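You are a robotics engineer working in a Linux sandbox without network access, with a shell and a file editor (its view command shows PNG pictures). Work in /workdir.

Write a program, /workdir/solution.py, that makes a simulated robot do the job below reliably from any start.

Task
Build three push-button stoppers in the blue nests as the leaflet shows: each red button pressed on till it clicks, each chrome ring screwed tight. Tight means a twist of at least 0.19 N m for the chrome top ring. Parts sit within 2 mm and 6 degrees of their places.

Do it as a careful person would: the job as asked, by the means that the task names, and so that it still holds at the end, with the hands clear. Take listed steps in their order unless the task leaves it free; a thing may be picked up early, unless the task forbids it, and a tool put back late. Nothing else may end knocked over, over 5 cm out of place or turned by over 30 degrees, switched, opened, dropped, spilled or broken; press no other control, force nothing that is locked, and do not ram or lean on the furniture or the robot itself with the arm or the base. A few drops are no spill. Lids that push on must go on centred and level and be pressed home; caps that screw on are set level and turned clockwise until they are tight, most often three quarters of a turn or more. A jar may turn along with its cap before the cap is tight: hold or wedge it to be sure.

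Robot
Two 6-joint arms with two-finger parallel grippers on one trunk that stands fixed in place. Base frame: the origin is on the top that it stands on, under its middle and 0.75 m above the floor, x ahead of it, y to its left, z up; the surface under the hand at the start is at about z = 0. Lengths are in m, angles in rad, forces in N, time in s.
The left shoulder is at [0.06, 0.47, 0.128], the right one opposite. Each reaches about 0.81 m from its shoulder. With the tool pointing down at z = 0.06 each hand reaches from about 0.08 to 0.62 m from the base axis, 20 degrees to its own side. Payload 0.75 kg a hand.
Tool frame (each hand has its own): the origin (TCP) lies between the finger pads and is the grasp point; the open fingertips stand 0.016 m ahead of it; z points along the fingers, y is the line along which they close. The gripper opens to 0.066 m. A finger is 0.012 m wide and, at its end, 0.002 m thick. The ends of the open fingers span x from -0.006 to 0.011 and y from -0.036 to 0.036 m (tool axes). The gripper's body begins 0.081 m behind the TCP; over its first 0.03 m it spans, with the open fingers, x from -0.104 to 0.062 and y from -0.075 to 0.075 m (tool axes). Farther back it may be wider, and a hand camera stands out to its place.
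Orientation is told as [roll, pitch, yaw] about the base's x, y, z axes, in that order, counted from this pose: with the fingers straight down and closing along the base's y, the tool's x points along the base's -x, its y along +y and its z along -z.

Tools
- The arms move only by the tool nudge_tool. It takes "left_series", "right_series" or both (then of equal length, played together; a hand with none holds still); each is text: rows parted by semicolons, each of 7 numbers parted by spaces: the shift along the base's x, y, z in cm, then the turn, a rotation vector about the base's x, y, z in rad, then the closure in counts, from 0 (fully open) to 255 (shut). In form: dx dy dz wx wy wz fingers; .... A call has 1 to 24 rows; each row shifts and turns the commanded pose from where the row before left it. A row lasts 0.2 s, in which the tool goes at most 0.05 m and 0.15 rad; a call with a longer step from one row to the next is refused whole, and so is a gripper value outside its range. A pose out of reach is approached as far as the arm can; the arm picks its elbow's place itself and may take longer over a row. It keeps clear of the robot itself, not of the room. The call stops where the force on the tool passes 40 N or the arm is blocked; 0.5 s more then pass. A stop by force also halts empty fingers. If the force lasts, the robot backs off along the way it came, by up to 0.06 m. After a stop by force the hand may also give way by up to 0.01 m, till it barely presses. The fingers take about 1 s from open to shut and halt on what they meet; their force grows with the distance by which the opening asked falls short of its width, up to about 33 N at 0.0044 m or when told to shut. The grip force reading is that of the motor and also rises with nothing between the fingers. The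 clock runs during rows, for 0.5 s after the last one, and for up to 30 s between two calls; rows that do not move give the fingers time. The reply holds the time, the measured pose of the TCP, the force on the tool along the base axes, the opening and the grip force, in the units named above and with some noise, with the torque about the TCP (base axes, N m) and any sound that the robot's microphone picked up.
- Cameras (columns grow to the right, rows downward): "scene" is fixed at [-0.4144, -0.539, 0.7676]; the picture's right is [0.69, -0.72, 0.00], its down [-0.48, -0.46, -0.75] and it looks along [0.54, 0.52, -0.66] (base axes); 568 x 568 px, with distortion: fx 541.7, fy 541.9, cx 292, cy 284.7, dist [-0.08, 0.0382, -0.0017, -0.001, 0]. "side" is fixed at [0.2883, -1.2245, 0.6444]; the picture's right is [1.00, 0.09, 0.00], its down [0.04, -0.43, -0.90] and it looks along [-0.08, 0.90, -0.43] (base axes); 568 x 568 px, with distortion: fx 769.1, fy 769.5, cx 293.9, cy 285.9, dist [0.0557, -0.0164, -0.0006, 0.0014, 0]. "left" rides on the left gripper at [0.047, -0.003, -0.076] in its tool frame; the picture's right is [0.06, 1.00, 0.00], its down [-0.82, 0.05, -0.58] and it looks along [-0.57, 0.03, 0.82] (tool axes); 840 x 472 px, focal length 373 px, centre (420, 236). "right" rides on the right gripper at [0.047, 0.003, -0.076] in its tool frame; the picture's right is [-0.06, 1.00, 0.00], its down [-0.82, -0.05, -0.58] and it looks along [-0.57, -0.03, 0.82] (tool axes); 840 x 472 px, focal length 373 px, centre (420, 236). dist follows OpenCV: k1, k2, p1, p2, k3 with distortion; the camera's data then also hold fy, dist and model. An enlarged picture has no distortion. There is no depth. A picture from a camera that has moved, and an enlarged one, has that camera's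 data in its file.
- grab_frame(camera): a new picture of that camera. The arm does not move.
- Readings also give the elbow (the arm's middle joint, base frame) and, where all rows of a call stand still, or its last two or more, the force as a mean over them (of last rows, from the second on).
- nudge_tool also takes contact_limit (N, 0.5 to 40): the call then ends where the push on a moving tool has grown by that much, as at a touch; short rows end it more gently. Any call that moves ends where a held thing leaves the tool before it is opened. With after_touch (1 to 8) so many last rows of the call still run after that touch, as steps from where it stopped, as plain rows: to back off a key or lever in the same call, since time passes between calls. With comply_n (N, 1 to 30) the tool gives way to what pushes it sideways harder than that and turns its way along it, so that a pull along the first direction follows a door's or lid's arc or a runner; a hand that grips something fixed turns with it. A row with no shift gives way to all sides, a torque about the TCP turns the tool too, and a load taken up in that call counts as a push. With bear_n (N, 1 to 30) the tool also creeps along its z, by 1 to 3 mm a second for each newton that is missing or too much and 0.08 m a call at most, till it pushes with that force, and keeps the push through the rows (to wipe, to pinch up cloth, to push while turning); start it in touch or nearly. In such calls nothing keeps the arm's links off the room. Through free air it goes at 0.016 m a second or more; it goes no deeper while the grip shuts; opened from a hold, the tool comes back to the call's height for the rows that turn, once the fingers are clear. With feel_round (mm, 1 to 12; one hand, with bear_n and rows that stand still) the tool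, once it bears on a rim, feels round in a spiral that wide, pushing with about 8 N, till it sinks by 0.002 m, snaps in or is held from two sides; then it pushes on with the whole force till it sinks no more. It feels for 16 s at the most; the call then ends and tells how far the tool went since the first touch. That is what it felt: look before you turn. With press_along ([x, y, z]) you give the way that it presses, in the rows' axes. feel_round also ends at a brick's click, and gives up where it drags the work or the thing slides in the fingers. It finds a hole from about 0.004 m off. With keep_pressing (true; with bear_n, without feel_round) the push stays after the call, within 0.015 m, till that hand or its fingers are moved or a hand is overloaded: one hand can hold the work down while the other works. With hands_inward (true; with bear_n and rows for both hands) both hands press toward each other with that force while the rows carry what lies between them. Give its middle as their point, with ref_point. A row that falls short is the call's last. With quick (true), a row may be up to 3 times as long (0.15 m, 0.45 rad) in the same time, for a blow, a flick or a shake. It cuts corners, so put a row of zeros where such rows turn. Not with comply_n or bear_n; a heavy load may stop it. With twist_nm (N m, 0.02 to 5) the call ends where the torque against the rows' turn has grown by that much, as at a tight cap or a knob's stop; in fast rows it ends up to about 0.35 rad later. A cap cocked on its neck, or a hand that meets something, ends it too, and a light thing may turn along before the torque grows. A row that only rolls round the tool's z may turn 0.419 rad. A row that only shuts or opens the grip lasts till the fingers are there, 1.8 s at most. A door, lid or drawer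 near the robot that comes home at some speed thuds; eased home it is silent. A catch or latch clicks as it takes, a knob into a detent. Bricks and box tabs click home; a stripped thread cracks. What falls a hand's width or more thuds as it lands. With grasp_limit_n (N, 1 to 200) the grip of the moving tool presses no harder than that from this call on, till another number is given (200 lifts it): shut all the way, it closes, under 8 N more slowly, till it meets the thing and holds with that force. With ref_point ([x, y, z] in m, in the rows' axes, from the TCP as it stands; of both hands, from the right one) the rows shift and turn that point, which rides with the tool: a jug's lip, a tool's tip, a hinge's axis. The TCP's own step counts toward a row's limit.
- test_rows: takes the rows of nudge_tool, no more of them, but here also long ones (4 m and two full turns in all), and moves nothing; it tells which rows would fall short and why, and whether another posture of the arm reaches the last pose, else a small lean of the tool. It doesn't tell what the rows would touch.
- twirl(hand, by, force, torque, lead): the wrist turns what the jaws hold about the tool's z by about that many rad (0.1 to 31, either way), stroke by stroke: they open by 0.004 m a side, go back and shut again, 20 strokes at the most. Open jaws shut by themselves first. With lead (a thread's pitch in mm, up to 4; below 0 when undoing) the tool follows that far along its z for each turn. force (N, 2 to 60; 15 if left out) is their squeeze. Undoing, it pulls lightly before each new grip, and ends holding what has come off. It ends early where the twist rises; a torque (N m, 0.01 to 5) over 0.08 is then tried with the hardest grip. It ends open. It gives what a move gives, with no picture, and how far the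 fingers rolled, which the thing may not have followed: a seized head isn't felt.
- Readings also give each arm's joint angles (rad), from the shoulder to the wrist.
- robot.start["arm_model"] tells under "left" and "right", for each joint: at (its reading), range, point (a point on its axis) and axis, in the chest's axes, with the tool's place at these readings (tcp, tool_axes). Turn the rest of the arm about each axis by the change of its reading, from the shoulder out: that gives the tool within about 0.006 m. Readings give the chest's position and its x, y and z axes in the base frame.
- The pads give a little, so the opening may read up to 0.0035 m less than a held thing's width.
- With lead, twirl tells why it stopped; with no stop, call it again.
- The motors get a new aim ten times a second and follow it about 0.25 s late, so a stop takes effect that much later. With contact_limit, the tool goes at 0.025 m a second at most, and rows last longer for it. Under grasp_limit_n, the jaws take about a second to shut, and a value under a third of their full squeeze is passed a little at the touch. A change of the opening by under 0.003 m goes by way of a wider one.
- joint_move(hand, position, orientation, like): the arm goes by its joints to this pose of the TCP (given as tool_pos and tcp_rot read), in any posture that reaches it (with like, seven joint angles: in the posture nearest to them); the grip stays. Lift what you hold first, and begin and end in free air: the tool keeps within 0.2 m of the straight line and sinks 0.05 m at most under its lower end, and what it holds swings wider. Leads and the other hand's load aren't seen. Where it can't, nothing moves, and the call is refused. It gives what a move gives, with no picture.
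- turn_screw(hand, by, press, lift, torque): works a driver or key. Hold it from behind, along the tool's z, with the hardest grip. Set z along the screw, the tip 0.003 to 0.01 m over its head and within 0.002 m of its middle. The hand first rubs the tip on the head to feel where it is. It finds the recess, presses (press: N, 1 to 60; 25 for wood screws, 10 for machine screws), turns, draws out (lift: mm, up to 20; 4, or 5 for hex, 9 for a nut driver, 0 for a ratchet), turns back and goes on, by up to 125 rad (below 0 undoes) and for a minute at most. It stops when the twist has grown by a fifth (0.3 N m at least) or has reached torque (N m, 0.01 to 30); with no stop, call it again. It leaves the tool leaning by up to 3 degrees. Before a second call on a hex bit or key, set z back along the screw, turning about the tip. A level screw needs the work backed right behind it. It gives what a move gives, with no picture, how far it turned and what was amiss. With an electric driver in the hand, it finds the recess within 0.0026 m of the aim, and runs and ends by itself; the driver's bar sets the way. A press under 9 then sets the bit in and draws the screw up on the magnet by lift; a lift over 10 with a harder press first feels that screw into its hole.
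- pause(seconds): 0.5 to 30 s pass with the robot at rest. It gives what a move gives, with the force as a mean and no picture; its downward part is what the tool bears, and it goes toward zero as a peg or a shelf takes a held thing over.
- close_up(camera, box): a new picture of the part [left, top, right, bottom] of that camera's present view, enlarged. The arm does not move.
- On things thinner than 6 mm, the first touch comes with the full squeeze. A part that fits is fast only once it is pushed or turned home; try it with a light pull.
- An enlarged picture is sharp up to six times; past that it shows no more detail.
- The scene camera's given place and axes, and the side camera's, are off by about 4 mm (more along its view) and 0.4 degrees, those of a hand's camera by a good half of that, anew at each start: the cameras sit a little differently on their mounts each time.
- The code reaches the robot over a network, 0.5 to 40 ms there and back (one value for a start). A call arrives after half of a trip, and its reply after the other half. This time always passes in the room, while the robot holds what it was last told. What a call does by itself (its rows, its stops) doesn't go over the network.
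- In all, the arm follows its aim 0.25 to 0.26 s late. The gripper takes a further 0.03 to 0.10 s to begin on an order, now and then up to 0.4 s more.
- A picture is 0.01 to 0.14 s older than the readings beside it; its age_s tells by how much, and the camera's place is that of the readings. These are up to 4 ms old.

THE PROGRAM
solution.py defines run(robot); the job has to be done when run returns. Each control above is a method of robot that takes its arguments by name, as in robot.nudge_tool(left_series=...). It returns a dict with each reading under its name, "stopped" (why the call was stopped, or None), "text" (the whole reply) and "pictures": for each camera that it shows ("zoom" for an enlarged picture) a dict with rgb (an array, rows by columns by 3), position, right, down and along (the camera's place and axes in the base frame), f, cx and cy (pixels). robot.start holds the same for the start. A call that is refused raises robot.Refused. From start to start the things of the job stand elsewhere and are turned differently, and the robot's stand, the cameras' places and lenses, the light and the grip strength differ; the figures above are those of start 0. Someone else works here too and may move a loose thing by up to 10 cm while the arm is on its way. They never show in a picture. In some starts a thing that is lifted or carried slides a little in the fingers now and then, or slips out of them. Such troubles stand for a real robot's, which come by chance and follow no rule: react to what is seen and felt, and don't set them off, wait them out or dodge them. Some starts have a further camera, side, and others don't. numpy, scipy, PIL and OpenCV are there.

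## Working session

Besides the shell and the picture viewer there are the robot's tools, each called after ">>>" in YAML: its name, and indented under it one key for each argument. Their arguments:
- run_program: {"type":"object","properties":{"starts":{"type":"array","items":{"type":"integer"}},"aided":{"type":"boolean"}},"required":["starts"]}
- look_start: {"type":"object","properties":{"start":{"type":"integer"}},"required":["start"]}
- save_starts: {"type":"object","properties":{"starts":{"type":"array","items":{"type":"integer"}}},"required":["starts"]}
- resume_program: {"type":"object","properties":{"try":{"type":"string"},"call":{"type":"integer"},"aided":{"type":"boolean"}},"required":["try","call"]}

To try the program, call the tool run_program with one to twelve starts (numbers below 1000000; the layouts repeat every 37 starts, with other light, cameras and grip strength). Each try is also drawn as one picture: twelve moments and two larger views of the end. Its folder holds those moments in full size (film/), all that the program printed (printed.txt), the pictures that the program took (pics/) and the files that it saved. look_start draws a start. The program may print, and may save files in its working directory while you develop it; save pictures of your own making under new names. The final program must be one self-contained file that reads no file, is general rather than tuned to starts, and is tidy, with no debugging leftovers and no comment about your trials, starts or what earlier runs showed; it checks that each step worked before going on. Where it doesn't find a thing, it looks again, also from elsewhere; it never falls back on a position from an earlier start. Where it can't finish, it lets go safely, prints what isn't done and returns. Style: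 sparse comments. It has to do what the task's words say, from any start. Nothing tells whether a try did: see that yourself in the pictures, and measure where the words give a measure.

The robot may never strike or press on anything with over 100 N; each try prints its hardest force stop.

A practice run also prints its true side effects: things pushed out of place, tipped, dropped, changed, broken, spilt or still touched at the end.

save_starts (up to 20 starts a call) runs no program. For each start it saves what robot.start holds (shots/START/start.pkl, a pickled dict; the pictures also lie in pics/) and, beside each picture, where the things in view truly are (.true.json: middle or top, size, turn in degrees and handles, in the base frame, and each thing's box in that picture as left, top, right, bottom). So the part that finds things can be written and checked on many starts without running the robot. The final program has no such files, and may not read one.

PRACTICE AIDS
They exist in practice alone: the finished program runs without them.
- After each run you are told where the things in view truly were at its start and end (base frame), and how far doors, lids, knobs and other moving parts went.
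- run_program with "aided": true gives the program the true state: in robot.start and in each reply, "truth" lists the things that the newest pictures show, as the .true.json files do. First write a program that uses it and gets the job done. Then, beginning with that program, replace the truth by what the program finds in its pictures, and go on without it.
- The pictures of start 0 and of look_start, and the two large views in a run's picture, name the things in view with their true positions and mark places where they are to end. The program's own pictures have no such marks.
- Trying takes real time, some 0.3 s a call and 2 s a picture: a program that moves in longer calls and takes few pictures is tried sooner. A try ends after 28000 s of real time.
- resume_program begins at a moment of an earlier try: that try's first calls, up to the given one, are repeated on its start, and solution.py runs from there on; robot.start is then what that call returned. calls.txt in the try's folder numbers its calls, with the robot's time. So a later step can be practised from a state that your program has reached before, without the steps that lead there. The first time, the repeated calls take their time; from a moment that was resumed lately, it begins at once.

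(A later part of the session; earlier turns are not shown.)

```bash
cd /workdir; ls; ls src dev runs 2>/dev/null; wc -l src/*.py; cat dev/build.sh
```

```text
dev
pics
runs
shots
solution.py
src
start0
v
dev:
a1.py
a2.py
a3.py
a4.py
b1.py
base0.py
build.sh
c1.py
c2.py
cam0.py
d1.py
d2.py
d3.py
d4.py
d5.py
dim.py
e1.py
err1.py
err2.py
f1.py
f2.py
f3.py
fing.py
geo1.py
h1.py
h2.py
h3.py
ih.py
j1.py
jig0.py
jigfit.pkl
k0.py
kin.py
lg.py
m1.py
m2.py
m2_old.py
m3.py
m4.py
m5.py
m6.py
m7.py
m8.py
mont.py
notes_.py
obs.py
off.py
p1.py
p2.py
p3.py
pl.py
rc.py
rs.py
s1.py
st.py
tq.py
tq2.py
tq3.py
up.py

runs:
002_start0
003_start0
004_start0
005_start0
005_start1
005_start4
006_start2
007_start37
007_start38
008_start37
008_start39
009_start37
010_start37
011_start39
012_start0
012_start12
012_start18
012_start38
012_start41
012_start51
013_start0
013_start1
013_start2
013_start51
014_start3
014_start4
014_start5
015_start0
015_start1
015_start2
015_start3
015_start4
015_start5
015_start6
015_start7
016_start7
017_start7

src:
dev_log.py
dev_state.py
m1_geom.py
m2_arm.py
m3_view.py
m4_jig.py
m5_parts.py
m6_station.py
m7_plan.py
m8_job.py
t_asm.py
t_data.py
t_pos.py
t_step.py
t_tight.py
   59 src/dev_log.py
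   18 src/dev_state.py
  109 src/m1_geom.py
  141 src/m2_arm.py
  164 src/m3_view.py
  118 src/m4_jig.py
  156 src/m5_parts.py
  257 src/m6_station.py
  160 src/m7_plan.py
  276 src/m8_job.py
  142 src/t_asm.py
   20 src/t_data.py
   26 src/t_pos.py
   21 src/t_step.py
   33 src/t_tight.py
 1700 total
#!/bin/bash
# build.sh [extra files...] -> solution.py
cd /workdir; cat src/m[0-9]*.py "$@" > solution.py || exit 1; python3 -c "import ast;ast.parse(open('solution.py').read())"; wc -l solution.py
```

```bash
cd /workdir; cat src/m1_geom.py src/m2_arm.py
```

```text
"""Builds three push-button stoppers in the blue nests, in the order of the leaflet."""
from dataclasses import dataclass, field

import cv2
import numpy as np
from scipy.optimize import least_squares
from scipy.spatial.transform import Rotation

MM = 1e-3


class Failed(Exception):
    """A step did not work out."""


# ---------------------------------------------------------------- geometry

def shift(x=0., y=0., z=0.):
    pose = np.eye(4)
    pose[:3, 3] = x, y, z
    return pose


def turn(x=0., y=0., z=0.):
    pose = np.eye(4)
    pose[:3, :3] = cv2.Rodrigues(np.array([x, y, z], float))[0]
    return pose


def inverse(pose):
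    return np.linalg.inv(pose)


def carry(pose, points):
    return np.asarray(points, float) @ pose[:3, :3].T + pose[:3, 3]


def step_between(a, b):
    """Shift and rotation vector, in base axes, that take pose a to pose b."""
    return np.r_[b[:3, 3] - a[:3, 3], Rotation.from_matrix(b[:3, :3] @ a[:3, :3].T).as_rotvec()]


def stepped(pose, step):
    out = pose.copy()
    out[:3, :3] = turn(*step[3:])[:3, :3] @ pose[:3, :3]
    out[:3, 3] += step[:3]
    return out


def raised(pose, height):
    return shift(z=height) @ pose


def tool_pose(position, yaw=0., lean=0.):
    """Fingers down; a positive lean points them away from the camera's side."""
    return shift(*position) @ turn(z=yaw) @ turn(y=np.pi - lean)


def heading(vector):
    return np.arctan2(vector[1], vector[0])


def wrapped(angle):
    return (angle + np.pi) % (2 * np.pi) - np.pi


def distance(a, b):
    return np.hypot(a[0] - b[0], a[1] - b[1])


def ramp(x, low, high):
    return np.clip((x - low) / (high - low), 0, 1)


# ---------------------------------------------------------------- kinematics

SHOULDER = {'left': np.array([.06, .47, .128]), 'right': np.array([.06, -.47, .128])}
JOINT_SIGN = {'left': np.array([-1, 1, 1, -1, 1, -1]), 'right': np.ones(6)}
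LINKS = np.array([[0, 0, 0], [.05955, 0, .3], [0, 0, .2], [0, 0, .1], [0, 0, .1048], [0, 0, .095]])
JOINT_AXIS = (2, 1, 1, 2, 1, 2)
JOINT_LOW = np.array([-2.9, -1.7, .5, -2.9, -1.7, -2.93])
JOINT_HIGH = np.array([2.9, 1.15, 2.95, 2.9, 2.1, 2.93])


def forward(hand, q, jacobian=False):
    pose, columns = shift(*SHOULDER[hand]), []
    for angle, axis, link in zip(q, JOINT_AXIS, LINKS):
        columns.append(np.r_[pose[:3, 3], pose[:3, axis]])
        pose = pose @ turn(*np.eye(3)[axis] * angle) @ shift(*link)
    if not jacobian:
        return pose
    points, axes = np.hsplit(np.array(columns), 2)
    return pose, np.r_[np.cross(axes, pose[:3, 3] - points).T, axes.T]


def joints_for(hand, pose):
    """Elbow-up solution, or None if the wrist is out of reach."""
    upper, fore = np.linalg.norm(LINKS[1]), LINKS[2, 2] + LINKS[3, 2]
    crook = np.arctan2(LINKS[1, 0], LINKS[1, 2])
    x, y, z = carry(pose, -LINKS[4] - LINKS[5]) - SHOULDER[hand]
    cosine = (x * x + y * y + z * z - upper ** 2 - fore ** 2) / (2 * upper * fore)
    if abs(cosine) > 1:
        return None
    bend = np.arccos(cosine)
    waist = np.arctan2(y, x)
    shoulder = np.arctan2(np.hypot(x, y), z) - np.arctan2(fore * np.sin(bend), upper + fore * cosine) - crook
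    wrist = (turn(z=waist) @ turn(y=shoulder + bend + crook)).T @ pose
    return np.array([waist, shoulder, bend + crook, np.arctan2(wrist[1, 2], wrist[0, 2]),
                     np.arccos(np.clip(wrist[2, 2], -1, 1)), np.arctan2(wrist[2, 1], -wrist[2, 0])])


# ---------------------------------------------------------------- arms

FULL_OPENING = .066
FINGER_TINT = np.array([1.025, 1.02, .955])
FELT = np.array([0, 1, 1, 0, 1, 0], bool)


def joint_lag(q, slack):
    """How far the command leads each joint; slack runs from -1 to 1 across the band in which friction holds it."""
    droop = np.interp(q[1], [-.45, 0, .2, .6], [-.010, -.014, -.022, -.029])
    friction = np.array([.0025, np.clip(.015 + .011 * q[1], .010, .023), .0075, .003, .0045, .003])
    return np.array([0, droop, -.004, 0, 0, 0]) + slack * friction


class Arm:
    def __init__(self, robot, name):
        self.robot, self.name = robot, name
        self.offset, self.base = np.zeros(6), np.zeros(3)
        self.slack = np.zeros(6)
        self.closure, self.sounds = 0, ''
        self.read(robot.start)
        picture = robot.start['pictures'][name]
        self.mount = self.stated_mount = inverse(forward(name, self.q)) @ camera_pose(picture)
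        grey = np.median(np.r_[picture['rgb'][260:300, 20:120], picture['rgb'][262:290, 720:820]], axis=(0, 1)) + 1
        self.white_balance = grey.mean() / grey * FINGER_TINT

    def read(self, reply):
        """Blends the tool and joint readings, which are rounded independently."""
        value = lambda key: np.array(reply[f'{self.name}_{key}'])
        q = value('joint angles')[[0, 1, 3, 4, 5, 6]] * JOINT_SIGN[self.name]
        told = shift(*value('tool_pos'))
        told[:3, :3] = Rotation.from_euler('xyz', value('tcp_rot')).as_matrix() @ np.diag([-1, 1, -1])
        pose, jacobian = forward(self.name, q, True)
        weight = np.array([7, 7, 7, 1, 1, 1])
        self.q = q + np.linalg.lstsq(np.r_[jacobian * weight[:, None], np.eye(6)],
                                     np.r_[step_between(pose, told) * weight, np.zeros(6)], rcond=None)[0]
        self.width, self.twist = float(value('grip_width')), value('ft_torque') @ pose[:3, 2]
        self.sounds += str(reply.get('heard', ''))
        force = np.array(reply.get(f'{self.name}_mean force', value('contact_force')))
        torques = -jacobian.T @ np.r_[force, value('ft_torque') + np.cross(force, .2 * pose[:3, 2])]
        self.effort = (torques + [0, .57, .1, 0, 0, 0]) / [.16, 1.63 + 1.21 * q[1], 1.5, .06, .29, .02]
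        return reply

    def pose_at(self, q):
        return shift(*self.base) @ forward(self.name, q + self.offset)

    @property
    def pose(self):
        return self.pose_at(self.q)

    def solve(self, pose):
        q = joints_for(self.name, shift(*-self.base) @ pose)
        if q is None or (q - self.offset < JOINT_LOW).any() or (q - self.offset > JOINT_HIGH).any():
            return None
        return q - self.offset

    def text(self, steps):
        return ';'.join(' '.join(f'{v:.5f}' for v in np.r_[step[:3] * 100, step[3:]]) + f' {self.closure}'
                        for step in steps)

    def send(self, steps, **options):
        before = self.q
        for first in range(0, len(steps), 24):
            series = {f'{self.name}_series': self.text(steps[first:first + 24])}
            reply = self.read(self.robot.nudge_tool(**series, **options))
            if reply['stopped']:
                break
        sliding = ((self.q - before) * np.sign(self.effort) > .0015) & (abs(self.effort) > .55)
        self.slack = np.where(FELT, np.clip(self.effort * np.where(sliding, 2, 1.1), -1, 1), self.slack)
        return reply

    def command(self, q, slack):
        return forward(self.name, q + joint_lag(q, slack))

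    def follow(self, path, rest=2, **options):
        """Plays a path of joint angles, leading each joint by its droop and friction."""
        here, aims = self.q, [self.command(self.q, self.slack)]
        for q in path:
            slack = np.where(abs(q - here) > .001, np.sign(q - here), self.slack)
            if len(aims) == 1 and abs(slack - self.slack)[1:3].max() > .4:
                aims.append(self.command(here, slack))
            aims.append(self.command(q, slack))
            here, self.slack = q, slack
        steps = []
        for a, b in zip(aims, aims[1:]):
            step = step_between(a, b)
            count = int(max(np.linalg.norm(step[:3]) / .048, np.linalg.norm(step[3:]) / .145)) + 1
            steps += [step / count] * count
        return self.send(steps + [np.zeros(6)] * rest, **options)

    def line(self, start, goal, stride):
        step = step_between(start, goal)
        count = int(max(np.linalg.norm(step[:3]) / stride, np.linalg.norm(step[3:]) / .12)) + 1
        path = [self.solve(stepped(start, step * (k + 1) / count)) for k in range(count)]
        if any(q is None for q in path):
            raise Failed(f'the {self.name} arm cannot reach that far')
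        return path

    def move(self, goal, stride=.02, rest=2, **options):
        return self.follow(self.line(self.pose, goal, stride), rest, **options)

    def steer(self, goal, point, **options):
        """One short, exact step that takes a point riding with the tool to where the goal pose puts it.

        Turning rows and reversing joints are less exact, so small errors of either sort are left alone."""
        before, pose = self.q, self.pose
        if np.linalg.norm(step_between(pose, goal)[3:]) < .014:
            goal = shift(*(carry(goal, point) - carry(pose, point)) * [.9, .9, 1]) @ pose
        target = self.line(pose, goal, 1)[-1]
        slack = np.where(abs(target - before) > np.array([1.2, 5, 6, 4, 8, 4]) * 1e-3, np.sign(target - before), self.slack)
        step = step_between(self.command(before, self.slack), self.command(target, slack))
        if np.linalg.norm(step[:3]) > .045 or np.linalg.norm(step[3:]) > .1:
            return self.move(goal, **options)
        if np.linalg.norm(step[3:]) < .011:
            step[3:] = 0
        reply = self.send([step, np.zeros(6), np.zeros(6)], **options)
        crept = np.clip(slack + (target - self.q) / (joint_lag(target, 1) - joint_lag(target, 0)), -1, 1)
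        self.slack = np.where(FELT, self.slack, np.where(abs(self.q - before) > .001, np.sign(self.q - before), crept))
        return reply

    def can_reach(self, goal):
        """Asks the robot, which also knows where the arm would meet its own body."""
        if self.solve(goal) is None:
            return False
        step = step_between(forward(self.name, self.q), forward(self.name, self.solve(goal)))
        reply = self.robot.test_rows(**{f'{self.name}_series': self.text([step])})
        return f'{self.name} hand would fall short' not in reply

    def set_opening(self, width):
        self.closure = int(np.clip(255 * (1 - width / FULL_OPENING), 0, 255))

    def grip(self, width, **options):
        self.set_opening(width)
        return self.send([np.zeros(6)], **options)

    def look(self):
        picture = self.robot.grab_frame(camera=self.name)['pictures'][self.name]
        q = joints_for(self.name, camera_pose(picture) @ inverse(self.stated_mount))
        return View(self, picture, self.q if q is None else q, self.width)
```

```bash
cd /workdir; cat src/m3_view.py src/m4_jig.py
```

```text
# ---------------------------------------------------------------- pictures

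FINGERTIPS = np.array([[-1, 0, 16], [8.5, 0, 16]]) * MM
PAD = np.array([.002, 0, .012])


def camera_pose(picture):
    u, _, v = np.linalg.svd(np.array([picture['right'], picture['down'], picture['along']], float).T)
    pose = shift(*picture['position'])
    pose[:3, :3] = u @ v
    return pose


def sample(image, uv):
    uv = np.clip(uv - .5, -9, 9999).astype(np.float32)
    return cv2.remap(image, uv[..., 0], uv[..., 1], cv2.INTER_LINEAR)


class View:
    """A hand camera's picture; its pose follows the arm's present calibration."""

    def __init__(self, arm, picture, q, opening):
        self.arm, self.q, self.opening, self.white_balance = arm, q, opening, arm.white_balance
        self.focal, self.centre = picture['f'], np.array([picture['cx'], picture['cy']])
        self.image = cv2.GaussianBlur((picture['rgb'] * arm.white_balance).astype(np.float32), (0, 0), .6)
        self.colours = colour_maps(self.image)
        self.update()

    def update(self):
        self.tool = self.arm.pose_at(self.q)
        self.pose = self.tool @ self.arm.mount
        self.eye = self.pose[:3, 3]
        self.clear = np.ones(self.image.shape[:2], np.float32)
        for side in (-1, 1):
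            self.blank(self.clear, carry(self.tool, finger_corners(side, self.opening)), 3)

    def pixels(self, local):
        return local[..., :2] / np.maximum(local[..., 2:], .004) * self.focal + self.centre

    def project(self, points):
        return self.pixels((points - self.eye) @ self.pose[:3, :3])

    def blank(self, mask, points, margin=1):
        polygon = cv2.convexHull(self.project(points).astype(np.int32))
        cv2.fillConvexPoly(mask, polygon, 0)
        cv2.polylines(mask, [polygon], True, 0, 2 * margin)


def colour_maps(image):
    """Soft masks of the colours that matter; black and steel are told apart against the mat's brightness."""
    r, g, b = np.log(cv2.GaussianBlur(image, (0, 0), .7) + 8).transpose(2, 0, 1)
    maps = {'blue': ramp(b - r, .38, .73) * ramp(b - g, .05, .23),
            'mat': ramp(g - r, .05, .16) * ramp(g - b, -.02, .04),
            'red': ramp(r - g, .3, .6) * ramp(b - g, -.47, -.27),
            'orange': ramp(r - b, .65, 1.05) * ramp(g - b, .32, .52) * ramp(r - g, .15, .35)}
    green = maps['mat'] * (g - r) > .23
    level = np.percentile(g[green], 30) if green.sum() > 2000 else np.log(75)
    sharp = np.log(image[..., 1] + 8)
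    texture = cv2.blur(np.hypot(cv2.Sobel(sharp, -1, 1, 0), cv2.Sobel(sharp, -1, 0, 1)) / 8, (3, 3))
    maps['grey'] = np.clip(1 - sum(maps.values()), 0, 1)
    maps['steel'] = maps['grey'] * ramp(g - level, .15, .45)
    maps['black'] = maps['grey'] - maps['steel']
    maps['wire'] = maps['grey'] * ramp(texture, .02, .045) * ramp(cv2.dilate(g, np.ones((3, 3))) - level, -.1, .2)
    return maps


def finger_corners(side, opening):
    corners = np.array([[8.5, 0, 16], [-1, 0, 16], [8.5, 2, 16], [-18, 0, -60], [31, 0, -60], [31, 32, -60],
                        [-18, 32, -60]]) * MM
    return (corners + [0, opening / 2, 0]) * [1, side, 1]


# ---------------------------------------------------------------- fitting outlines to pictures

ROUND = np.linspace(0, 2 * np.pi, 48, endpoint=False)


def lathe(*profile, x=0, y=0):
    """Points of a round, convex piece from (radius, height) pairs in mm."""
    return np.vstack([np.c_[x + r * np.cos(ROUND), y + r * np.sin(ROUND), np.full(len(ROUND), z)]
                      for r, z in profile]) * MM


def block(xs, ys, zs):
    return np.array([[x, y, z] for x in xs for y in ys for z in zs]) * MM


def silhouette(view, pose, piece, spacing=3):
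    """Evenly spaced points of a convex piece's outline, with outward normals in the picture."""
    uv = view.project(carry(pose, piece))
    order = cv2.convexHull(uv.astype(np.float32), returnPoints=False).ravel()
    order = np.r_[order, order[0]]
    sides = np.diff(uv[order], axis=0)
    lengths = np.linalg.norm(sides, axis=1) + 1e-9
    ends = np.cumsum(lengths)
    count = int(np.clip(ends[-1] / spacing, 16, 160))
    along = (np.arange(count) + .5) * ends[-1] / count
    k = np.searchsorted(ends, along)
    back = ((ends[k] - along) / lengths[k])[:, None]
    return piece[order[k]] * back + piece[order[k + 1]] * (1 - back), sides[k, ::-1] * [1, -1] / lengths[k, None]


def covered(view, pose, points, piece):
    """How many pixels deep the points lie inside a piece's outline."""
    polygon = cv2.convexHull(view.project(carry(pose, piece)).astype(np.float32))
    return np.array([cv2.pointPolygonTest(polygon, (u, v), True) for u, v in view.project(carry(pose, points)).tolist()])


def find_edges(view, uv, normals, inner, outer, reach):
    """Offsets along the normals to the strongest edge between the two colours."""
    offsets = np.arange(-reach - 4, reach + 4.1, .5)
    line = uv[:, None] + normals[:, None] * offsets[:, None]
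    colour, inner, outer = (sample(image, line) for image in (view.image, inner, outer))
    count, rows = len(offsets) - 16, np.arange(len(uv))
    contrast = np.linalg.norm(colour[:, 9:-7] - colour[:, 7:-9], axis=2)
    gate = (inner[:, 2:2 + count] + inner[:, 4:4 + count]) * (outer[:, 12:12 + count] + outer[:, 14:14 + count]) / 4
    k = np.clip((np.sqrt(contrast) * gate).argmax(1), 1, count - 2)
    for _ in range(2):
        k = np.clip(k + np.argmax([contrast[rows, k + d] for d in (-1, 0, 1)], axis=0) - 1, 1, count - 2)
    before, peak, after = (contrast[rows, k + d] for d in (-1, 0, 1))
    fraction = np.clip(.5 * (before - after) / np.minimum(before - 2 * peak + after, -1e-6), -1, 1)
    return offsets[8 + k] + .5 * fraction, (gate[rows, k] > .4) & (peak > 2.5)


@dataclass
class Fit:
    pose: np.ndarray
    edges: int
    support: float
    information: np.ndarray


def fit_outline(view, outline, guess, spread, reaches, start=None, clear=None):
    """Moves a model until its outline lies on the picture's edges.

    The outline yields (points, normals, inner colour, outer colour). The spread is the doubt in the guess: six
    deviations along the base axes, or a matrix whose columns are the ways it may be wrong."""
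    spread = np.asarray(spread, float)
    prior = np.linalg.inv(np.diag(spread ** 2) if spread.ndim == 1 else spread @ spread.T)
    pose, clear = guess if start is None else start, view.clear if clear is None else clear
    for reach in reaches:
        found, expected = [np.zeros((0, 7))], 0
        for points, normals, inner, outer in outline(view, pose):
            if len(points):
                uv = view.project(carry(pose, points))
                offset, good = find_edges(view, uv, normals, inner, outer, reach)
                visible = sample(clear, uv[None])[0] > .9
                found.append(np.c_[points, normals, uv + normals * offset[:, None]][good & visible])
                expected += visible.sum()
        points, normals, edges = np.hsplit(np.vstack(found), [3, 5])
        for _ in range(4):
            world = carry(pose, points)
            local = (world - view.eye) @ view.pose[:3, :3]
            miss = ((edges - view.pixels(local)) * normals).sum(1)
            slope = np.c_[normals, -(normals * local[:, :2]).sum(1) / local[:, 2]] * view.focal / local[:, 2:]
            slope = slope @ view.pose[:3, :3].T
            jacobian = np.c_[slope, np.cross(world - pose[:3, 3], slope)]
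            weighted = jacobian.T / (1 + (miss / max(.2 * reach, .5)) ** 2) / max(.3 * reach, 1) ** 2
            information = weighted @ jacobian
            pose = stepped(pose, np.linalg.solve(information + prior, weighted @ miss - prior @ step_between(guess, pose)))
    close = int((abs(miss) < 1.2).sum())
    return Fit(pose, close, close / max(expected, 1), information)


# ---------------------------------------------------------------- the jig, and calibration on it

NEST_PITCH = 85
NEST_TOP = .033
NEST = lathe((26, 9.5), (26, 32.3), (25, 33.3))


def jig_outline(view, pose):
    blue, mat, steel = (view.colours[name] for name in ('blue', 'mat', 'steel'))
    for y in (-NEST_PITCH, 0, NEST_PITCH):
        yield *silhouette(view, pose, NEST + [0, y * MM, 0]), blue, steel + mat
        floor, mouth = lathe((17, 9.5), y=y), lathe((17, 31.3), y=y)
        for near, far in ((floor, mouth), (mouth, floor)):
            points, normals = silhouette(view, pose, near)
            shown = covered(view, pose, points, far) > 2
            yield points[shown], -normals[shown], blue, view.colours['grey']
    points, normals = silhouette(view, pose, block((-58, 42), (-135, 135), (0, 8.8)), 6)
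    top = points[:, 2] > .007
    yield points[top], normals[top], steel, mat


def fingertip_outline(view, pose):
    for side in (-1, 1):
        corners = (np.array([[8.3, 0, 16], [-1, 0, 16], [-6.5, 0, -8.3]]) * MM + [0, view.opening / 2, 0]) * [1, side, 1]
        for a, b in zip(corners, corners[1:]):
            along = np.diff(view.project(carry(pose, [a, b])), axis=0)[0]
            normal = along[::-1] * [-side, side] / np.linalg.norm(along)
            points = np.linspace(a, b, 16)[1:-1]
            yield points, np.tile(normal, (len(points), 1)), view.colours['black'], 1 - view.colours['black']


def plate_colour(view, jig):
    points = carry(jig, [[x, y, .01] for x in (-.02, .02, .033) for y in (-.125, -.0425, .0425, .125)])
    uv = view.project(points)[None]
    colours = sample(view.image, uv)[0] / view.white_balance
    return colours[(sample(view.clear, uv)[0] > .9) & (colours.max(1) < 235) & (colours.min(1) > 50)]


def find_jig(view):
    """Best place for three blue rings in a row."""
    cell, height = .003, NEST_TOP - .006
    xs, ys = np.meshgrid(np.arange(0, .6, cell), np.arange(-.4, .4, cell), indexing='ij')
    top = sample(view.colours['blue'], view.project(np.dstack([xs, ys, np.full_like(xs, height)])))
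    u, v = np.mgrid[-45:46, -45:46] * cell
    best = 0, None
    for yaw in np.radians(np.arange(-60, 61, 4)):
        for pitch in np.array([.9, 1, 1.1]) * NEST_PITCH * MM:
            radius = np.min([np.hypot(u + k * pitch * np.sin(yaw), v - k * pitch * np.cos(yaw)) for k in (-1, 0, 1)], 0)
            rings = (radius < .029) & (radius > .012)
            score = cv2.filter2D(top, -1, (rings - 1. * ((radius > .036) & (radius < .046))) / rings.sum())
            if score.max() > best[0]:
                best = score.max(), shift(xs.flat[score.argmax()], ys.flat[score.argmax()]) @ turn(z=yaw)
    return best[1] if best[0] > .35 else None


def align_jig(view, guess):
    """Swings the expected jig about the camera until its nests cover the blue in the picture."""
    template = np.zeros_like(view.clear)
    for y in (-NEST_PITCH, 0, NEST_PITCH):
        nest = np.ones_like(template)
        view.blank(nest, carry(guess, NEST + [0, y * MM, 0]))
        template += 1 - nest
    template = (template - cv2.blur(template, (41, 41))) * view.clear
    score = cv2.matchTemplate(cv2.copyMakeBorder(view.colours['blue'], 50, 50, 50, 50, 0), template, cv2.TM_CCORR)
    down, right = np.array(np.unravel_index(score.argmax(), score.shape)) - 50
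    return view.pose @ turn(-down / view.focal, right / view.focal) @ inverse(view.pose) @ guess


class Calibration:
    """Joint offsets and camera mounts of both arms, and the jig's place, from views of the jig."""
    ARM_SPREAD = np.array([12, 12, 12, 50, 50, 50, 3, 3, 3, 6, 6, 6, 3, 3, 2]) * 1e-3
    LOOSENESS = np.diag(np.array([.4, .4, .4, 1.5, 1.5, 1.5]) ** 2) * 1e-6

    def __init__(self, arms, jig):
        self.arms, self.jig = arms, jig
        self.values = np.r_[np.zeros(15 * len(arms)), jig[:2, 3], heading(jig[:, 0])]
        self.spread = np.r_[np.tile(self.ARM_SPREAD, len(arms)), .2, .2, .3]
        self.expected = self.values.copy()
        self.sightings = []
        self.fingertips, self.greys = ({arm: [] for arm in arms} for _ in range(2))

    def add(self, view, guess):
        fit = fit_outline(view, jig_outline, guess, [.03] * 3 + [.12] * 3, (16, 12, 8, 5, 3, 2, 2))
        if fit.edges < 90 or fit.support < .45:
            return False
        axes = np.kron(np.eye(2), fit.pose[:3, :3])
        doubt = np.linalg.inv(axes.T @ fit.information @ axes + np.eye(6) * 100) * 4 + self.LOOSENESS
        self.sightings.append((view.arm, view.q, inverse(view.pose) @ fit.pose, np.linalg.inv(np.linalg.cholesky(doubt))))
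        tips = fit_outline(view, fingertip_outline, view.tool, [.004] * 3 + [1e-5] * 3, (26, 14, 8, 4, 2, 2), clear=np.ones_like(view.clear))
        if tips.support > .65:
            self.fingertips[view.arm].append((inverse(view.pose) @ tips.pose)[:3, 3])
        self.greys[view.arm] += list(plate_colour(view, fit.pose))
        if len(self.greys[view.arm]) > 15:
            view.arm.white_balance = np.median([grey.mean() / grey for grey in self.greys[view.arm]], axis=0)
        self.solve()
        view.update()
        return True

    def residuals(self, values):
        x, y, yaw = values[-3:]
        jig, out = shift(x, y) @ turn(z=yaw), []
        own = dict(zip(self.arms, values[:-3].reshape(-1, 15)))
        for arm, q, seen, weight in self.sightings:
            camera = shift(*own[arm][12:]) @ forward(arm.name, q + own[arm][:6]) @ stepped(arm.stated_mount, own[arm][6:12])
            out.append(weight @ step_between(np.eye(4), inverse(jig) @ camera @ seen))
        for arm, seen in self.fingertips.items():
            if seen:
                out.append(carry(stepped(arm.stated_mount, own[arm][6:12]), np.median(seen, axis=0)) / .0004)
        return np.concatenate(out + [(values - self.expected) / self.spread])

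    def solve(self):
        self.values = least_squares(self.residuals, self.values, x_scale=self.spread, loss='soft_l1', f_scale=2).x
        x, y, yaw = self.values[-3:]
        self.jig = shift(x, y) @ turn(z=yaw)
        for arm, own in zip(self.arms, self.values[:-3].reshape(-1, 15)):
            arm.offset, arm.mount, arm.base = own[:6], stepped(arm.stated_mount, own[6:12]), own[12:]
```

```bash
cd /workdir; cat src/m5_parts.py src/m6_station.py
```

```text
# ---------------------------------------------------------------- parts

UPRIGHT = np.eye(4)


@dataclass(eq=False)
class Kind:
    """A part's frame has its origin in the middle of its foot, z along its axis, x toward the body's lug.

    Heights are those of the foot, over the table: where it meets the stack (entry) and where it belongs (seat).
    The fingertips stay above the rim."""
    name: str
    radius: float
    height: float
    colour: str
    pieces: list
    width: float
    grip: float
    entry: float
    seat: float
    rim: float
    hole: np.ndarray = None
    rests: list = field(default_factory=lambda: [UPRIGHT])

    def outline(self, view, pose, any_ground=False):
        inner = view.colours[self.colour]
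        outer = np.ones_like(inner) if any_ground else 1 - inner
        for piece in self.pieces:
            points, normals = silhouette(view, pose, piece)
            for other in self.pieces:
                if other is not piece and len(points):
                    bare = covered(view, pose, points, other) < -.5
                    points, normals = points[bare], normals[bare]
            yield points, normals, inner, outer
        if self.hole is not None:
            points, normals = silhouette(view, pose, self.hole)
            yield points, -normals, inner, outer


VALVE = Kind('valve', .015, .062, 'steel', [lathe((15, 2.8), (15, 4)), lathe((5, 4), (5, 60), (3, 62))],
             width=.01, grip=.042, entry=.032, seat=.01, rim=.032)
GASKET = Kind('gasket', .0145, .004, 'orange', [lathe((14.5, 0), (14.5, 3.2))],
              width=.029, grip=.001, entry=.072, seat=.014, rim=.032, rests=[shift(z=.034), UPRIGHT])
BODY = Kind('body', .027, .042, 'grey', [lathe((26.9, 23.5), (26.9, 32), (24, 40.7)), lathe((16.2, 0), (16.2, 20))],
            width=.054, grip=.029, entry=.072, seat=.018, rim=.032)
SPRING = Kind('spring', .008, .022, 'wire', [lathe((7.8, 1.7), (7.8, 19.5))],
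              width=.016, grip=.015, entry=.072, seat=.04, rim=.06)
BUTTON = Kind('button', .014, .016, 'red', [lathe((14, 1), (14, 12.5), (12.2, 16))],
              width=.028, grip=.009, entry=.072, seat=.062, rim=.06)
RING = Kind('ring', .0285, .019, 'steel', [lathe((27, 15), (22, 19))],
            width=.057, grip=.008, entry=.066, seat=.056, rim=.048, hole=lathe((14.9, 17.5)))
KINDS = VALVE, GASKET, BODY, SPRING, BUTTON, RING


@dataclass(eq=False)
class Part:
    kind: Kind
    pose: np.ndarray
    quality: float = 0
    tried: list = field(default_factory=list)

    @property
    def middle(self):
        return carry(self.pose, [0, 0, self.kind.height / 2])

    @property
    def top(self):
        return carry(self.pose, np.vstack(self.kind.pieces))[:, 2].max()


def likely_places(view, kind, rest, cells):
    """Scores places on the table by the colours just inside and outside the outline a part would have there."""
    inner = view.colours[kind.colour]
    corners = carry(rest, np.vstack(kind.pieces)[::3])
    widest = carry(rest, kind.pieces[0]).mean(0)
    window = int(kind.radius * 1.6 * view.focal / view.eye[2]) + 3
    uv = view.project(cells + widest).astype(int)
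    shown = (uv >= 0).all(1) & (uv < inner.shape[::-1]).all(1) & (np.linalg.norm(cells - view.eye, axis=1) < .52)
    cells, uv = cells[shown], uv[shown]
    cells = cells[cv2.blur(inner * view.clear, (window, window))[uv[:, 1], uv[:, 0]] > .2][:30000]
    if not len(cells):
        return []
    ways = np.c_[np.cos(ROUND[::3]), np.sin(ROUND[::3]), np.zeros(16)]
    slant = (cells - view.eye)[:, :2] / (view.eye[2] - widest[2])
    sectors, sector = np.unique(np.round(slant * 8), axis=0, return_inverse=True)
    reach = ways @ corners.T + (sectors / 8 @ ways[:, :2].T)[..., None] * corners[:, 2]
    rim = cells[:, None] + corners[reach.argmax(2)][sector.ravel()]
    inside, outside = view.project(rim - ways * .002), view.project(rim + ways * .0035)
    seen = sample(view.clear, inside) * sample(view.clear, outside)
    score = (sample(inner, inside) * (1 - sample(inner, outside)) * seen).sum(1) / np.maximum(seen.sum(1), 13)
    places = []
    while score.max() > .42 and len(places) < 8:
        best = cells[score.argmax()]
        places.append((score.max(), shift(*best) @ rest))
        score[np.linalg.norm(cells - best, axis=1) < kind.radius * 1.5] = 0
    return places


def share(view, pose, points, colour):
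    """Mean of a colour over those points of a part that the fingers do not hide."""
    uv = view.project(carry(pose, points))[None]
    seen = sample(view.clear, uv)
    return (sample(view.colours[colour], uv) * seen).sum() / max(seen.sum(), 1)


def looks_right(view, kind, pose):
    if kind is BODY:
        return share(view, pose, lathe((6, 42), (14, 42), (20, 42), (26, 32)), 'black') > .45
    if kind is RING:
        return share(view, pose, lathe((20, 19), (24, 18)), 'steel') > .45 > share(view, pose, lathe((5, 17), (10, 17)), 'steel')
    if kind is VALVE:
        points = lathe((2, 20), (2, 35), (2, 50), (10, 4))
        return share(view, pose, points, 'grey') > .75 and share(view, pose, points, 'steel') > .4
    return True


def locate(view, kind, guess):
    """Fits a part that rests on the table near the guess."""
    spread = [.004, .004, .0005, 1e-5, 1e-5, 1e-5 if abs(guess[2, 2]) > .99 else .15]
    scale = view.focal / np.linalg.norm(guess[:3, 3] - view.eye)
    return fit_outline(view, kind.outline, guess, spread, (round(.003 * scale) + 1, 3, 2))


def turned_to_lug(view, pose):
    """The body's pose with x toward the white mark on its lug, or None if the mark is not seen."""
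    angles = np.radians(np.arange(360))
    ways = np.c_[np.cos(angles), np.sin(angles), np.zeros(360)]
    uv = view.project(carry(pose, np.array([ways * radius + [0, 0, .0332] for radius in (.029, .030, .031)])))
    grey = (sample(view.colours['grey'], uv) * sample(view.clear, uv)).min(0)
    light = np.log(sample(view.image, uv)[..., 0].mean(0) + 8)
    flanks = np.maximum(*(np.minimum.reduce([np.roll(light, side * k) for k in (5, 6, 7)]) for side in (-1, 1)))
    score = (light - flanks) * grey
    k = score.argmax()
    if score[k] < .45:
        return None
    near = np.arange(-6, 7)
    weight = np.maximum(light[(k + near) % 360] - (light[k] + flanks[k]) / 2, 0)
    return pose @ turn(z=np.radians(k + near @ weight / weight.sum()))


def locate_held(view, kind, held, doubt, any_ground=False):
    """Fits a part between the fingers, which may have slid along the pads or swung between them."""
    guess, axes, spread = view.tool @ held, view.tool[:3, :3], np.zeros((6, 6))
    spread[:3, :3] = axes * [doubt, .0006, doubt]
    spread[3:, 3:] = axes * [.004, 15 * doubt, .004]
    spread[:3, 3:] = np.cross(spread[3:, 3:].T, guess[:3, 3] - carry(view.tool, PAD)).T
    reaches = (24, 14, 8, 4, 2, 2) if doubt > .002 else (5, 3, 2)
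    return fit_outline(view, lambda *at: kind.outline(*at, any_ground), guess, spread, reaches)


def stem_outline(view, pose):
    points, normals = silhouette(view, pose, lathe((5, 30), (5, 70), (3, 72)), 2)
    upper = points[:, 2] > .031
    yield points[upper], normals[upper], view.colours['grey'], np.ones_like(view.clear)


# ---------------------------------------------------------------- the station

HAND_SPHERES = np.array([[0, 60, -96, 18], [0, -60, -96, 18], [0, 0, -108, 35], [50, 0, -85, 16], [-80, 0, -114, 30],
                         [0, 0, -160, 40], [0, 0, -200, 42]]) * MM
FINGER_SPHERES = np.array([[6, 20, -52, 24], [5, 9, -20, 15], [4, 4, 0, 9], [4, 1, 11, 5]]) * MM


def from_box(points, low, high):
    return np.linalg.norm(np.maximum(np.maximum(low - points, points - high), 0), axis=-1)


def from_rod(points, a, b):
    a, b = np.array(a), np.array(b)
    along = np.clip((points - a) @ (b - a) / ((b - a) @ (b - a)), 0, 1)
    return np.linalg.norm(points - a - along[:, None] * (b - a), axis=1)


def from_posts(points, posts):
    """Distances to upright cylinders given as (x, y, radius, top)."""
    sideways = np.linalg.norm(points[:, None, :2] - posts[:, :2], axis=2) - posts[:, 2]
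    above = points[:, 2:] - posts[:, 3]
    return np.hypot(np.maximum(sideways, 0), np.maximum(above, 0)) + np.minimum(np.maximum(sideways, above), 0)


def kept_above(arm, q, height):
    pose = arm.pose_at(q)
    lifted = arm.solve(raised(pose, height - pose[2, 3])) if pose[2, 3] < height - .002 else None
    return q if lifted is None else lifted


ALONG_LEAFLET = np.arange(-.36, .4, .01)
ROBOT_FEET = np.array([[-.005, 0, .052, .07], [.06, .47, .085, .2], [.06, -.47, .085, .2],
                       [.06, .47, .1, .008], [.06, -.47, .1, .008]])


class Station:
    """Both arms, the fixtures round the jig, and where the loose parts were last seen."""

    def __init__(self, robot):
        self.robot = robot
        self.arms = [Arm(robot, name) for name in SHOULDER]
        self.jig = None
        self.leaflet, self.paper = (-.3, .34), np.zeros(len(ALONG_LEAFLET))
        self.loose, self.places = [], None
        self.cells = np.array([[x, y, .01] for x in np.arange(-.06, .68, .02) for y in np.arange(-.6, .62, .02)])
        self.unseen = np.ones(len(self.cells), bool)

    def nest(self, index):
        return self.jig @ shift(y=(index - 1) * NEST_PITCH * MM)

    def from_furniture(self, points):
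        local = carry(inverse(self.jig), points)
        x, y, z = local.T
        leaflet = np.maximum(from_box(local, [.19, self.leaflet[0], 0], [1, self.leaflet[1], .265]), .868 * (.19 - x) + .497 * z)
        cartons = from_box(np.c_[x, abs(y + .015), z], [.255, .38, 0], [1, .55, .075])
        return np.min([leaflet, cartons, .37 - x, .6 - y, from_rod(points, [0, 0, .04], [-.25, 0, .7]) - .03], axis=0)

    def note_leaflet(self, view):
        """Narrows down where the leaflet stands, from where its foot hides the mat."""
        points = carry(self.jig, [[.2, y, .018] for y in ALONG_LEAFLET])
        uv = view.project(points)[None]
        seen = sample(view.clear, uv)[0] * (np.linalg.norm(points - view.eye, axis=1) < .6)
        inside = ((ALONG_LEAFLET - carry(inverse(self.jig), view.eye)[1]) * (ALONG_LEAFLET - .03) > 0)
        self.paper += seen * (sample(view.colours['steel'], uv)[0] * inside - sample(view.colours['mat'], uv)[0])
        score = np.convolve(np.clip(self.paper, -1, 1), np.ones(41), 'same')
        likely = ALONG_LEAFLET[(score > score.max() - 1.5) & (abs(ALONG_LEAFLET - .03) < .13)]
        if len(likely):
            self.leaflet = likely[0] - .21, likely[-1] + .21

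    def fixed_posts(self):
        nests = [[*carry(self.nest(k), [x, 0, 0])[:2], radius, top] for k in range(3)
                 for x, radius, top in ((0, .028, .078), (-.031, .012, .047))]
        return np.vstack([ROBOT_FEET, nests])

    def posts(self, away_from=None):
        """What stands on the table, leaving out the thing at a given point."""
        parts = [[*part.middle[:2], part.kind.radius, part.top] for part in self.loose]
        posts = np.vstack([self.fixed_posts(), *parts])
        return posts if away_from is None else posts[np.linalg.norm(posts[:, :2] - away_from[:2], axis=1) > .008]

    def clearance(self, arm, q, opening, posts):
        """Smallest gap between the hand and anything round it."""
        fingers = [(FINGER_SPHERES + [0, opening / 2, 0, 0]) * [1, side, 1, 1] for side in (-1, 1)]
        spheres = np.vstack([HAND_SPHERES, *fingers])
        points = carry(arm.pose_at(q), spheres[:, :3])
        elbow = carry(shift(*SHOULDER[arm.name]) @ turn(z=q[0]) @ turn(y=q[1]), [0, 0, .3])
        gaps = np.min([self.from_furniture(points), from_posts(points, posts).min(1),
                       from_rod(points, SHOULDER[arm.name], elbow) - .03], axis=0) - spheres[:, 3]
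        over_table = (points[:, 2] - spheres[:, 3])[:len(HAND_SPHERES)]
        return min(gaps.min(), over_table.min(), self.from_furniture(elbow[None])[0] - .03)

    def allows(self, arm, pose, margin=.015):
        q = arm.solve(pose)
        return q is not None and self.clearance(arm, q, FULL_OPENING, self.posts()) > margin

    def travel(self, arm, goal, rest=2):
        """Goes through free air, drawn in toward the shoulder where the direct way is tight."""
        target = arm.solve(goal)
        if target is None:
            raise Failed(f'the {arm.name} arm cannot reach that far')
        drawn_in = joints_for(arm.name, tool_pose(SHOULDER[arm.name] + [.28, 0, .06]))
        first, last = (np.r_[q[0], drawn_in[1:5], q[5]] for q in (arm.q, target))
        best = -np.inf, None
        for stops in ([target], [last, target], [first, target], [first, last, target]):
            path, here = [], arm.q
            for q in stops:
                length = np.linalg.norm(forward(arm.name, q)[:3, 3] - forward(arm.name, here)[:3, 3])
                turning = max(abs(q - here).max(), abs(q[0] - q[5] - here[0] + here[5]))
                path += list(np.linspace(here, q, int(max(length / .036, turning / .125)) + 2)[1:])
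                here = q
            path = [kept_above(arm, q, min(arm.pose[2, 3], goal[2, 3])) for q in path]
            gaps = [1] if self.jig is None else [self.clearance(arm, q, arm.width, self.posts()) for q in [arm.q] + path]
            score = min(gaps) - min(gaps[0], gaps[-1], .025)
            if score > best[0]:
                best = score, path
            if score > -.002:
                break
        reply = arm.follow(best[1], rest)
        if reply['stopped'] or np.linalg.norm(step_between(arm.pose, goal)[:3]) > .04:
            raise Failed(f'the {arm.name} arm was stopped on its way: {reply["stopped"]}')

    def park(self, arm):
        home = tool_pose(SHOULDER[arm.name] * [1, .97, 1] + [.22, 0, .1])
        if np.linalg.norm(step_between(arm.pose, home)[:3]) > .03:
            self.travel(arm, home, rest=0)

    def call_in(self, arm):
        for other in self.arms:
            if other is not arm:
                self.park(other)

    def calibrate(self):
        calibration = None
        for arm in self.arms:
            self.call_in(arm)
            side = np.sign(SHOULDER[arm.name][1])
            for x, y in ((.28, .21), (.24, .14), (.33, .26), (.2, .26), (.33, .14)):
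                self.travel(arm, tool_pose([x, side * y, .26], -side * np.pi / 2, .26))
                view = arm.look()
                guess = find_jig(view)
                if guess is not None:
                    trial = calibration or Calibration(self.arms, guess)
                    if trial.add(view, guess):
                        calibration, self.jig = trial, trial.jig
                        break
            else:
                raise Failed('the jig was not found')
            good = 0
            for yaw, lean, gap in ((0, 0, .25), (1.3, .3, .25), (2.7, -.25, .21), (1.5, 0, .2), (0, .6, .3),
                                   (-1.4, 0, .2), (-2.7, -.1, .2), (-.8, .3, .22)):
                for index in (1, 1 + side):
                    point = carry(self.nest(index), [0, 0, NEST_TOP])
                    pose = tool_pose(point, heading(point - SHOULDER[arm.name]) + yaw, lean)
                    pose = pose @ shift(.28 * gap - .047, 0, .076 - .96 * gap)
                    if self.allows(arm, pose):
                        self.travel(arm, pose)
                        view = arm.look()
                        good += calibration.add(view, align_jig(view, self.jig))
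                        self.jig = calibration.jig
                        if good > 2:
                            self.note_leaflet(view)
                        break
            if good < 4:
                raise Failed(f'the {arm.name} camera could not be calibrated on the jig')

    def in_sight(self, camera):
        """Which table cells a camera shows closely enough, past the open fingers."""
        local = carry(inverse(camera), self.cells)
        u, v = (local[:, :2] / np.maximum(local[:, 2:], .01)).T
        past_fingers = (v < -.27 + .15 * np.maximum(abs(u) - .4, 0)) | (abs(u) < .2 + .3 * (v + .1))
        return (abs(u) < .85) & (v > -.55) & (v < .25) & past_fingers & (np.linalg.norm(local, axis=1) < .47)

    def lookouts(self, arm):
        for bearing in np.radians(np.arange(-110, 41, 25)) * np.sign(SHOULDER[arm.name][1]):
            for radius in (.2, .3, .4, .48):
                point = carry(shift(*SHOULDER[arm.name]) @ turn(z=bearing), [radius, 0, .1])
                for yaw in (-2.8, -1.9, -1, 0, 1, 1.9, 2.8):
                    for lean in (0, .3):
                        pose = tool_pose(point, bearing + yaw, lean)
                        if self.allows(arm, pose, .04):
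                            yield pose

    def survey(self, done):
        """Looks over the table, always where most is still unseen, until the condition holds."""
        wanted = (self.from_furniture(self.cells) > .01) & (from_posts(self.cells, ROBOT_FEET).min(1) > 0)
        wanted &= np.min([np.linalg.norm(self.cells[:, :2] - point[:2], axis=1) for point in SHOULDER.values()], 0) < .66
        options = [(arm, pose, self.in_sight(pose @ arm.mount) & wanted) for arm in self.arms for pose in self.lookouts(arm)]
        active = self.arms[-1]

        def worth(option):
            arm, pose, cells = option
            effort = 4 + abs(arm.solve(pose) - arm.q).max() + 2 * (arm is not active)
            return (cells & self.unseen).sum() / effort

        while not done():
            active, pose, cells = max(options, key=worth)
            if (cells & self.unseen).sum() < 4:
                return False
            self.call_in(active)
            self.travel(active, pose)
            self.observe(active.look())
            self.unseen &= ~cells
        return True

    def floor(self, point):
        """Height of the table or of the plate that lies on it."""
        x, y, _ = carry(inverse(self.jig), point)
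        if abs(x + .008) < .05 and abs(y) < .135:
            return .008
        return .006 if abs(x - .037) < .025 and abs(abs(y) - .28) < .1 else 0

    def observe(self, view):
        """Notes the loose parts that a picture shows and returns them."""
        if self.places is None:
            places = np.array(np.meshgrid(np.arange(-.1, .72, .002), np.arange(-.66, .68, .002), 0)).reshape(3, -1).T
            self.places = places[(self.from_furniture(places) > .004) & (from_posts(places, self.fixed_posts()[2:] * [1, 1, .8, 1]).min(1) > .004)]
        seen = []
        for kind in (GASKET, BUTTON, BODY, RING, VALVE, SPRING):
            found = []
            for rest in kind.rests:
                for score, guess in likely_places(view, kind, rest, self.places):
                    if self.from_furniture(np.linspace(guess[:3, 3], view.eye, 12)).min() <= 0:
                        continue
                    height = self.floor(guess[:3, 3]) if rest[2, 3] < .03 else 0
                    guess[:3, 3] += (view.eye - guess[:3, 3]) * height / view.eye[2]
                    fit = locate(view, kind, guess)
                    if fit.support > .45 and score * fit.support > .36 and looks_right(view, kind, fit.pose):
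                        found.append(Part(kind, fit.pose, score * fit.support))
            for part in sorted(found, key=lambda part: -part.quality):
                if all(sample(view.clear, view.project(part.middle[None])[None])[0] > .5 or kind is not other.kind for other in seen):
                    if kind is BODY:
                        part.pose = turned_to_lug(view, part.pose)
                    if part.pose is not None:
                        seen.append(self.remember(part))
                        for piece in kind.pieces:
                            view.blank(view.clear, carry(part.pose, piece), 2)
        view.update()
        return seen

    def remember(self, part):
        for known in self.loose:
            if distance(known.middle, part.middle) < max(known.kind.radius, part.kind.radius, .016):
                if known.kind is part.kind or part.quality > known.quality:
                    known.kind, known.pose, known.quality = part.kind, part.pose, max(part.quality, known.quality)
                return known
        self.loose.append(part)
        return part

    def doubt(self, part):
        part.quality -= .3
        if part.quality < .36:
            self.loose.remove(part)

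    def stock(self, kind):
        return [part for part in self.loose if part.kind is kind]
```

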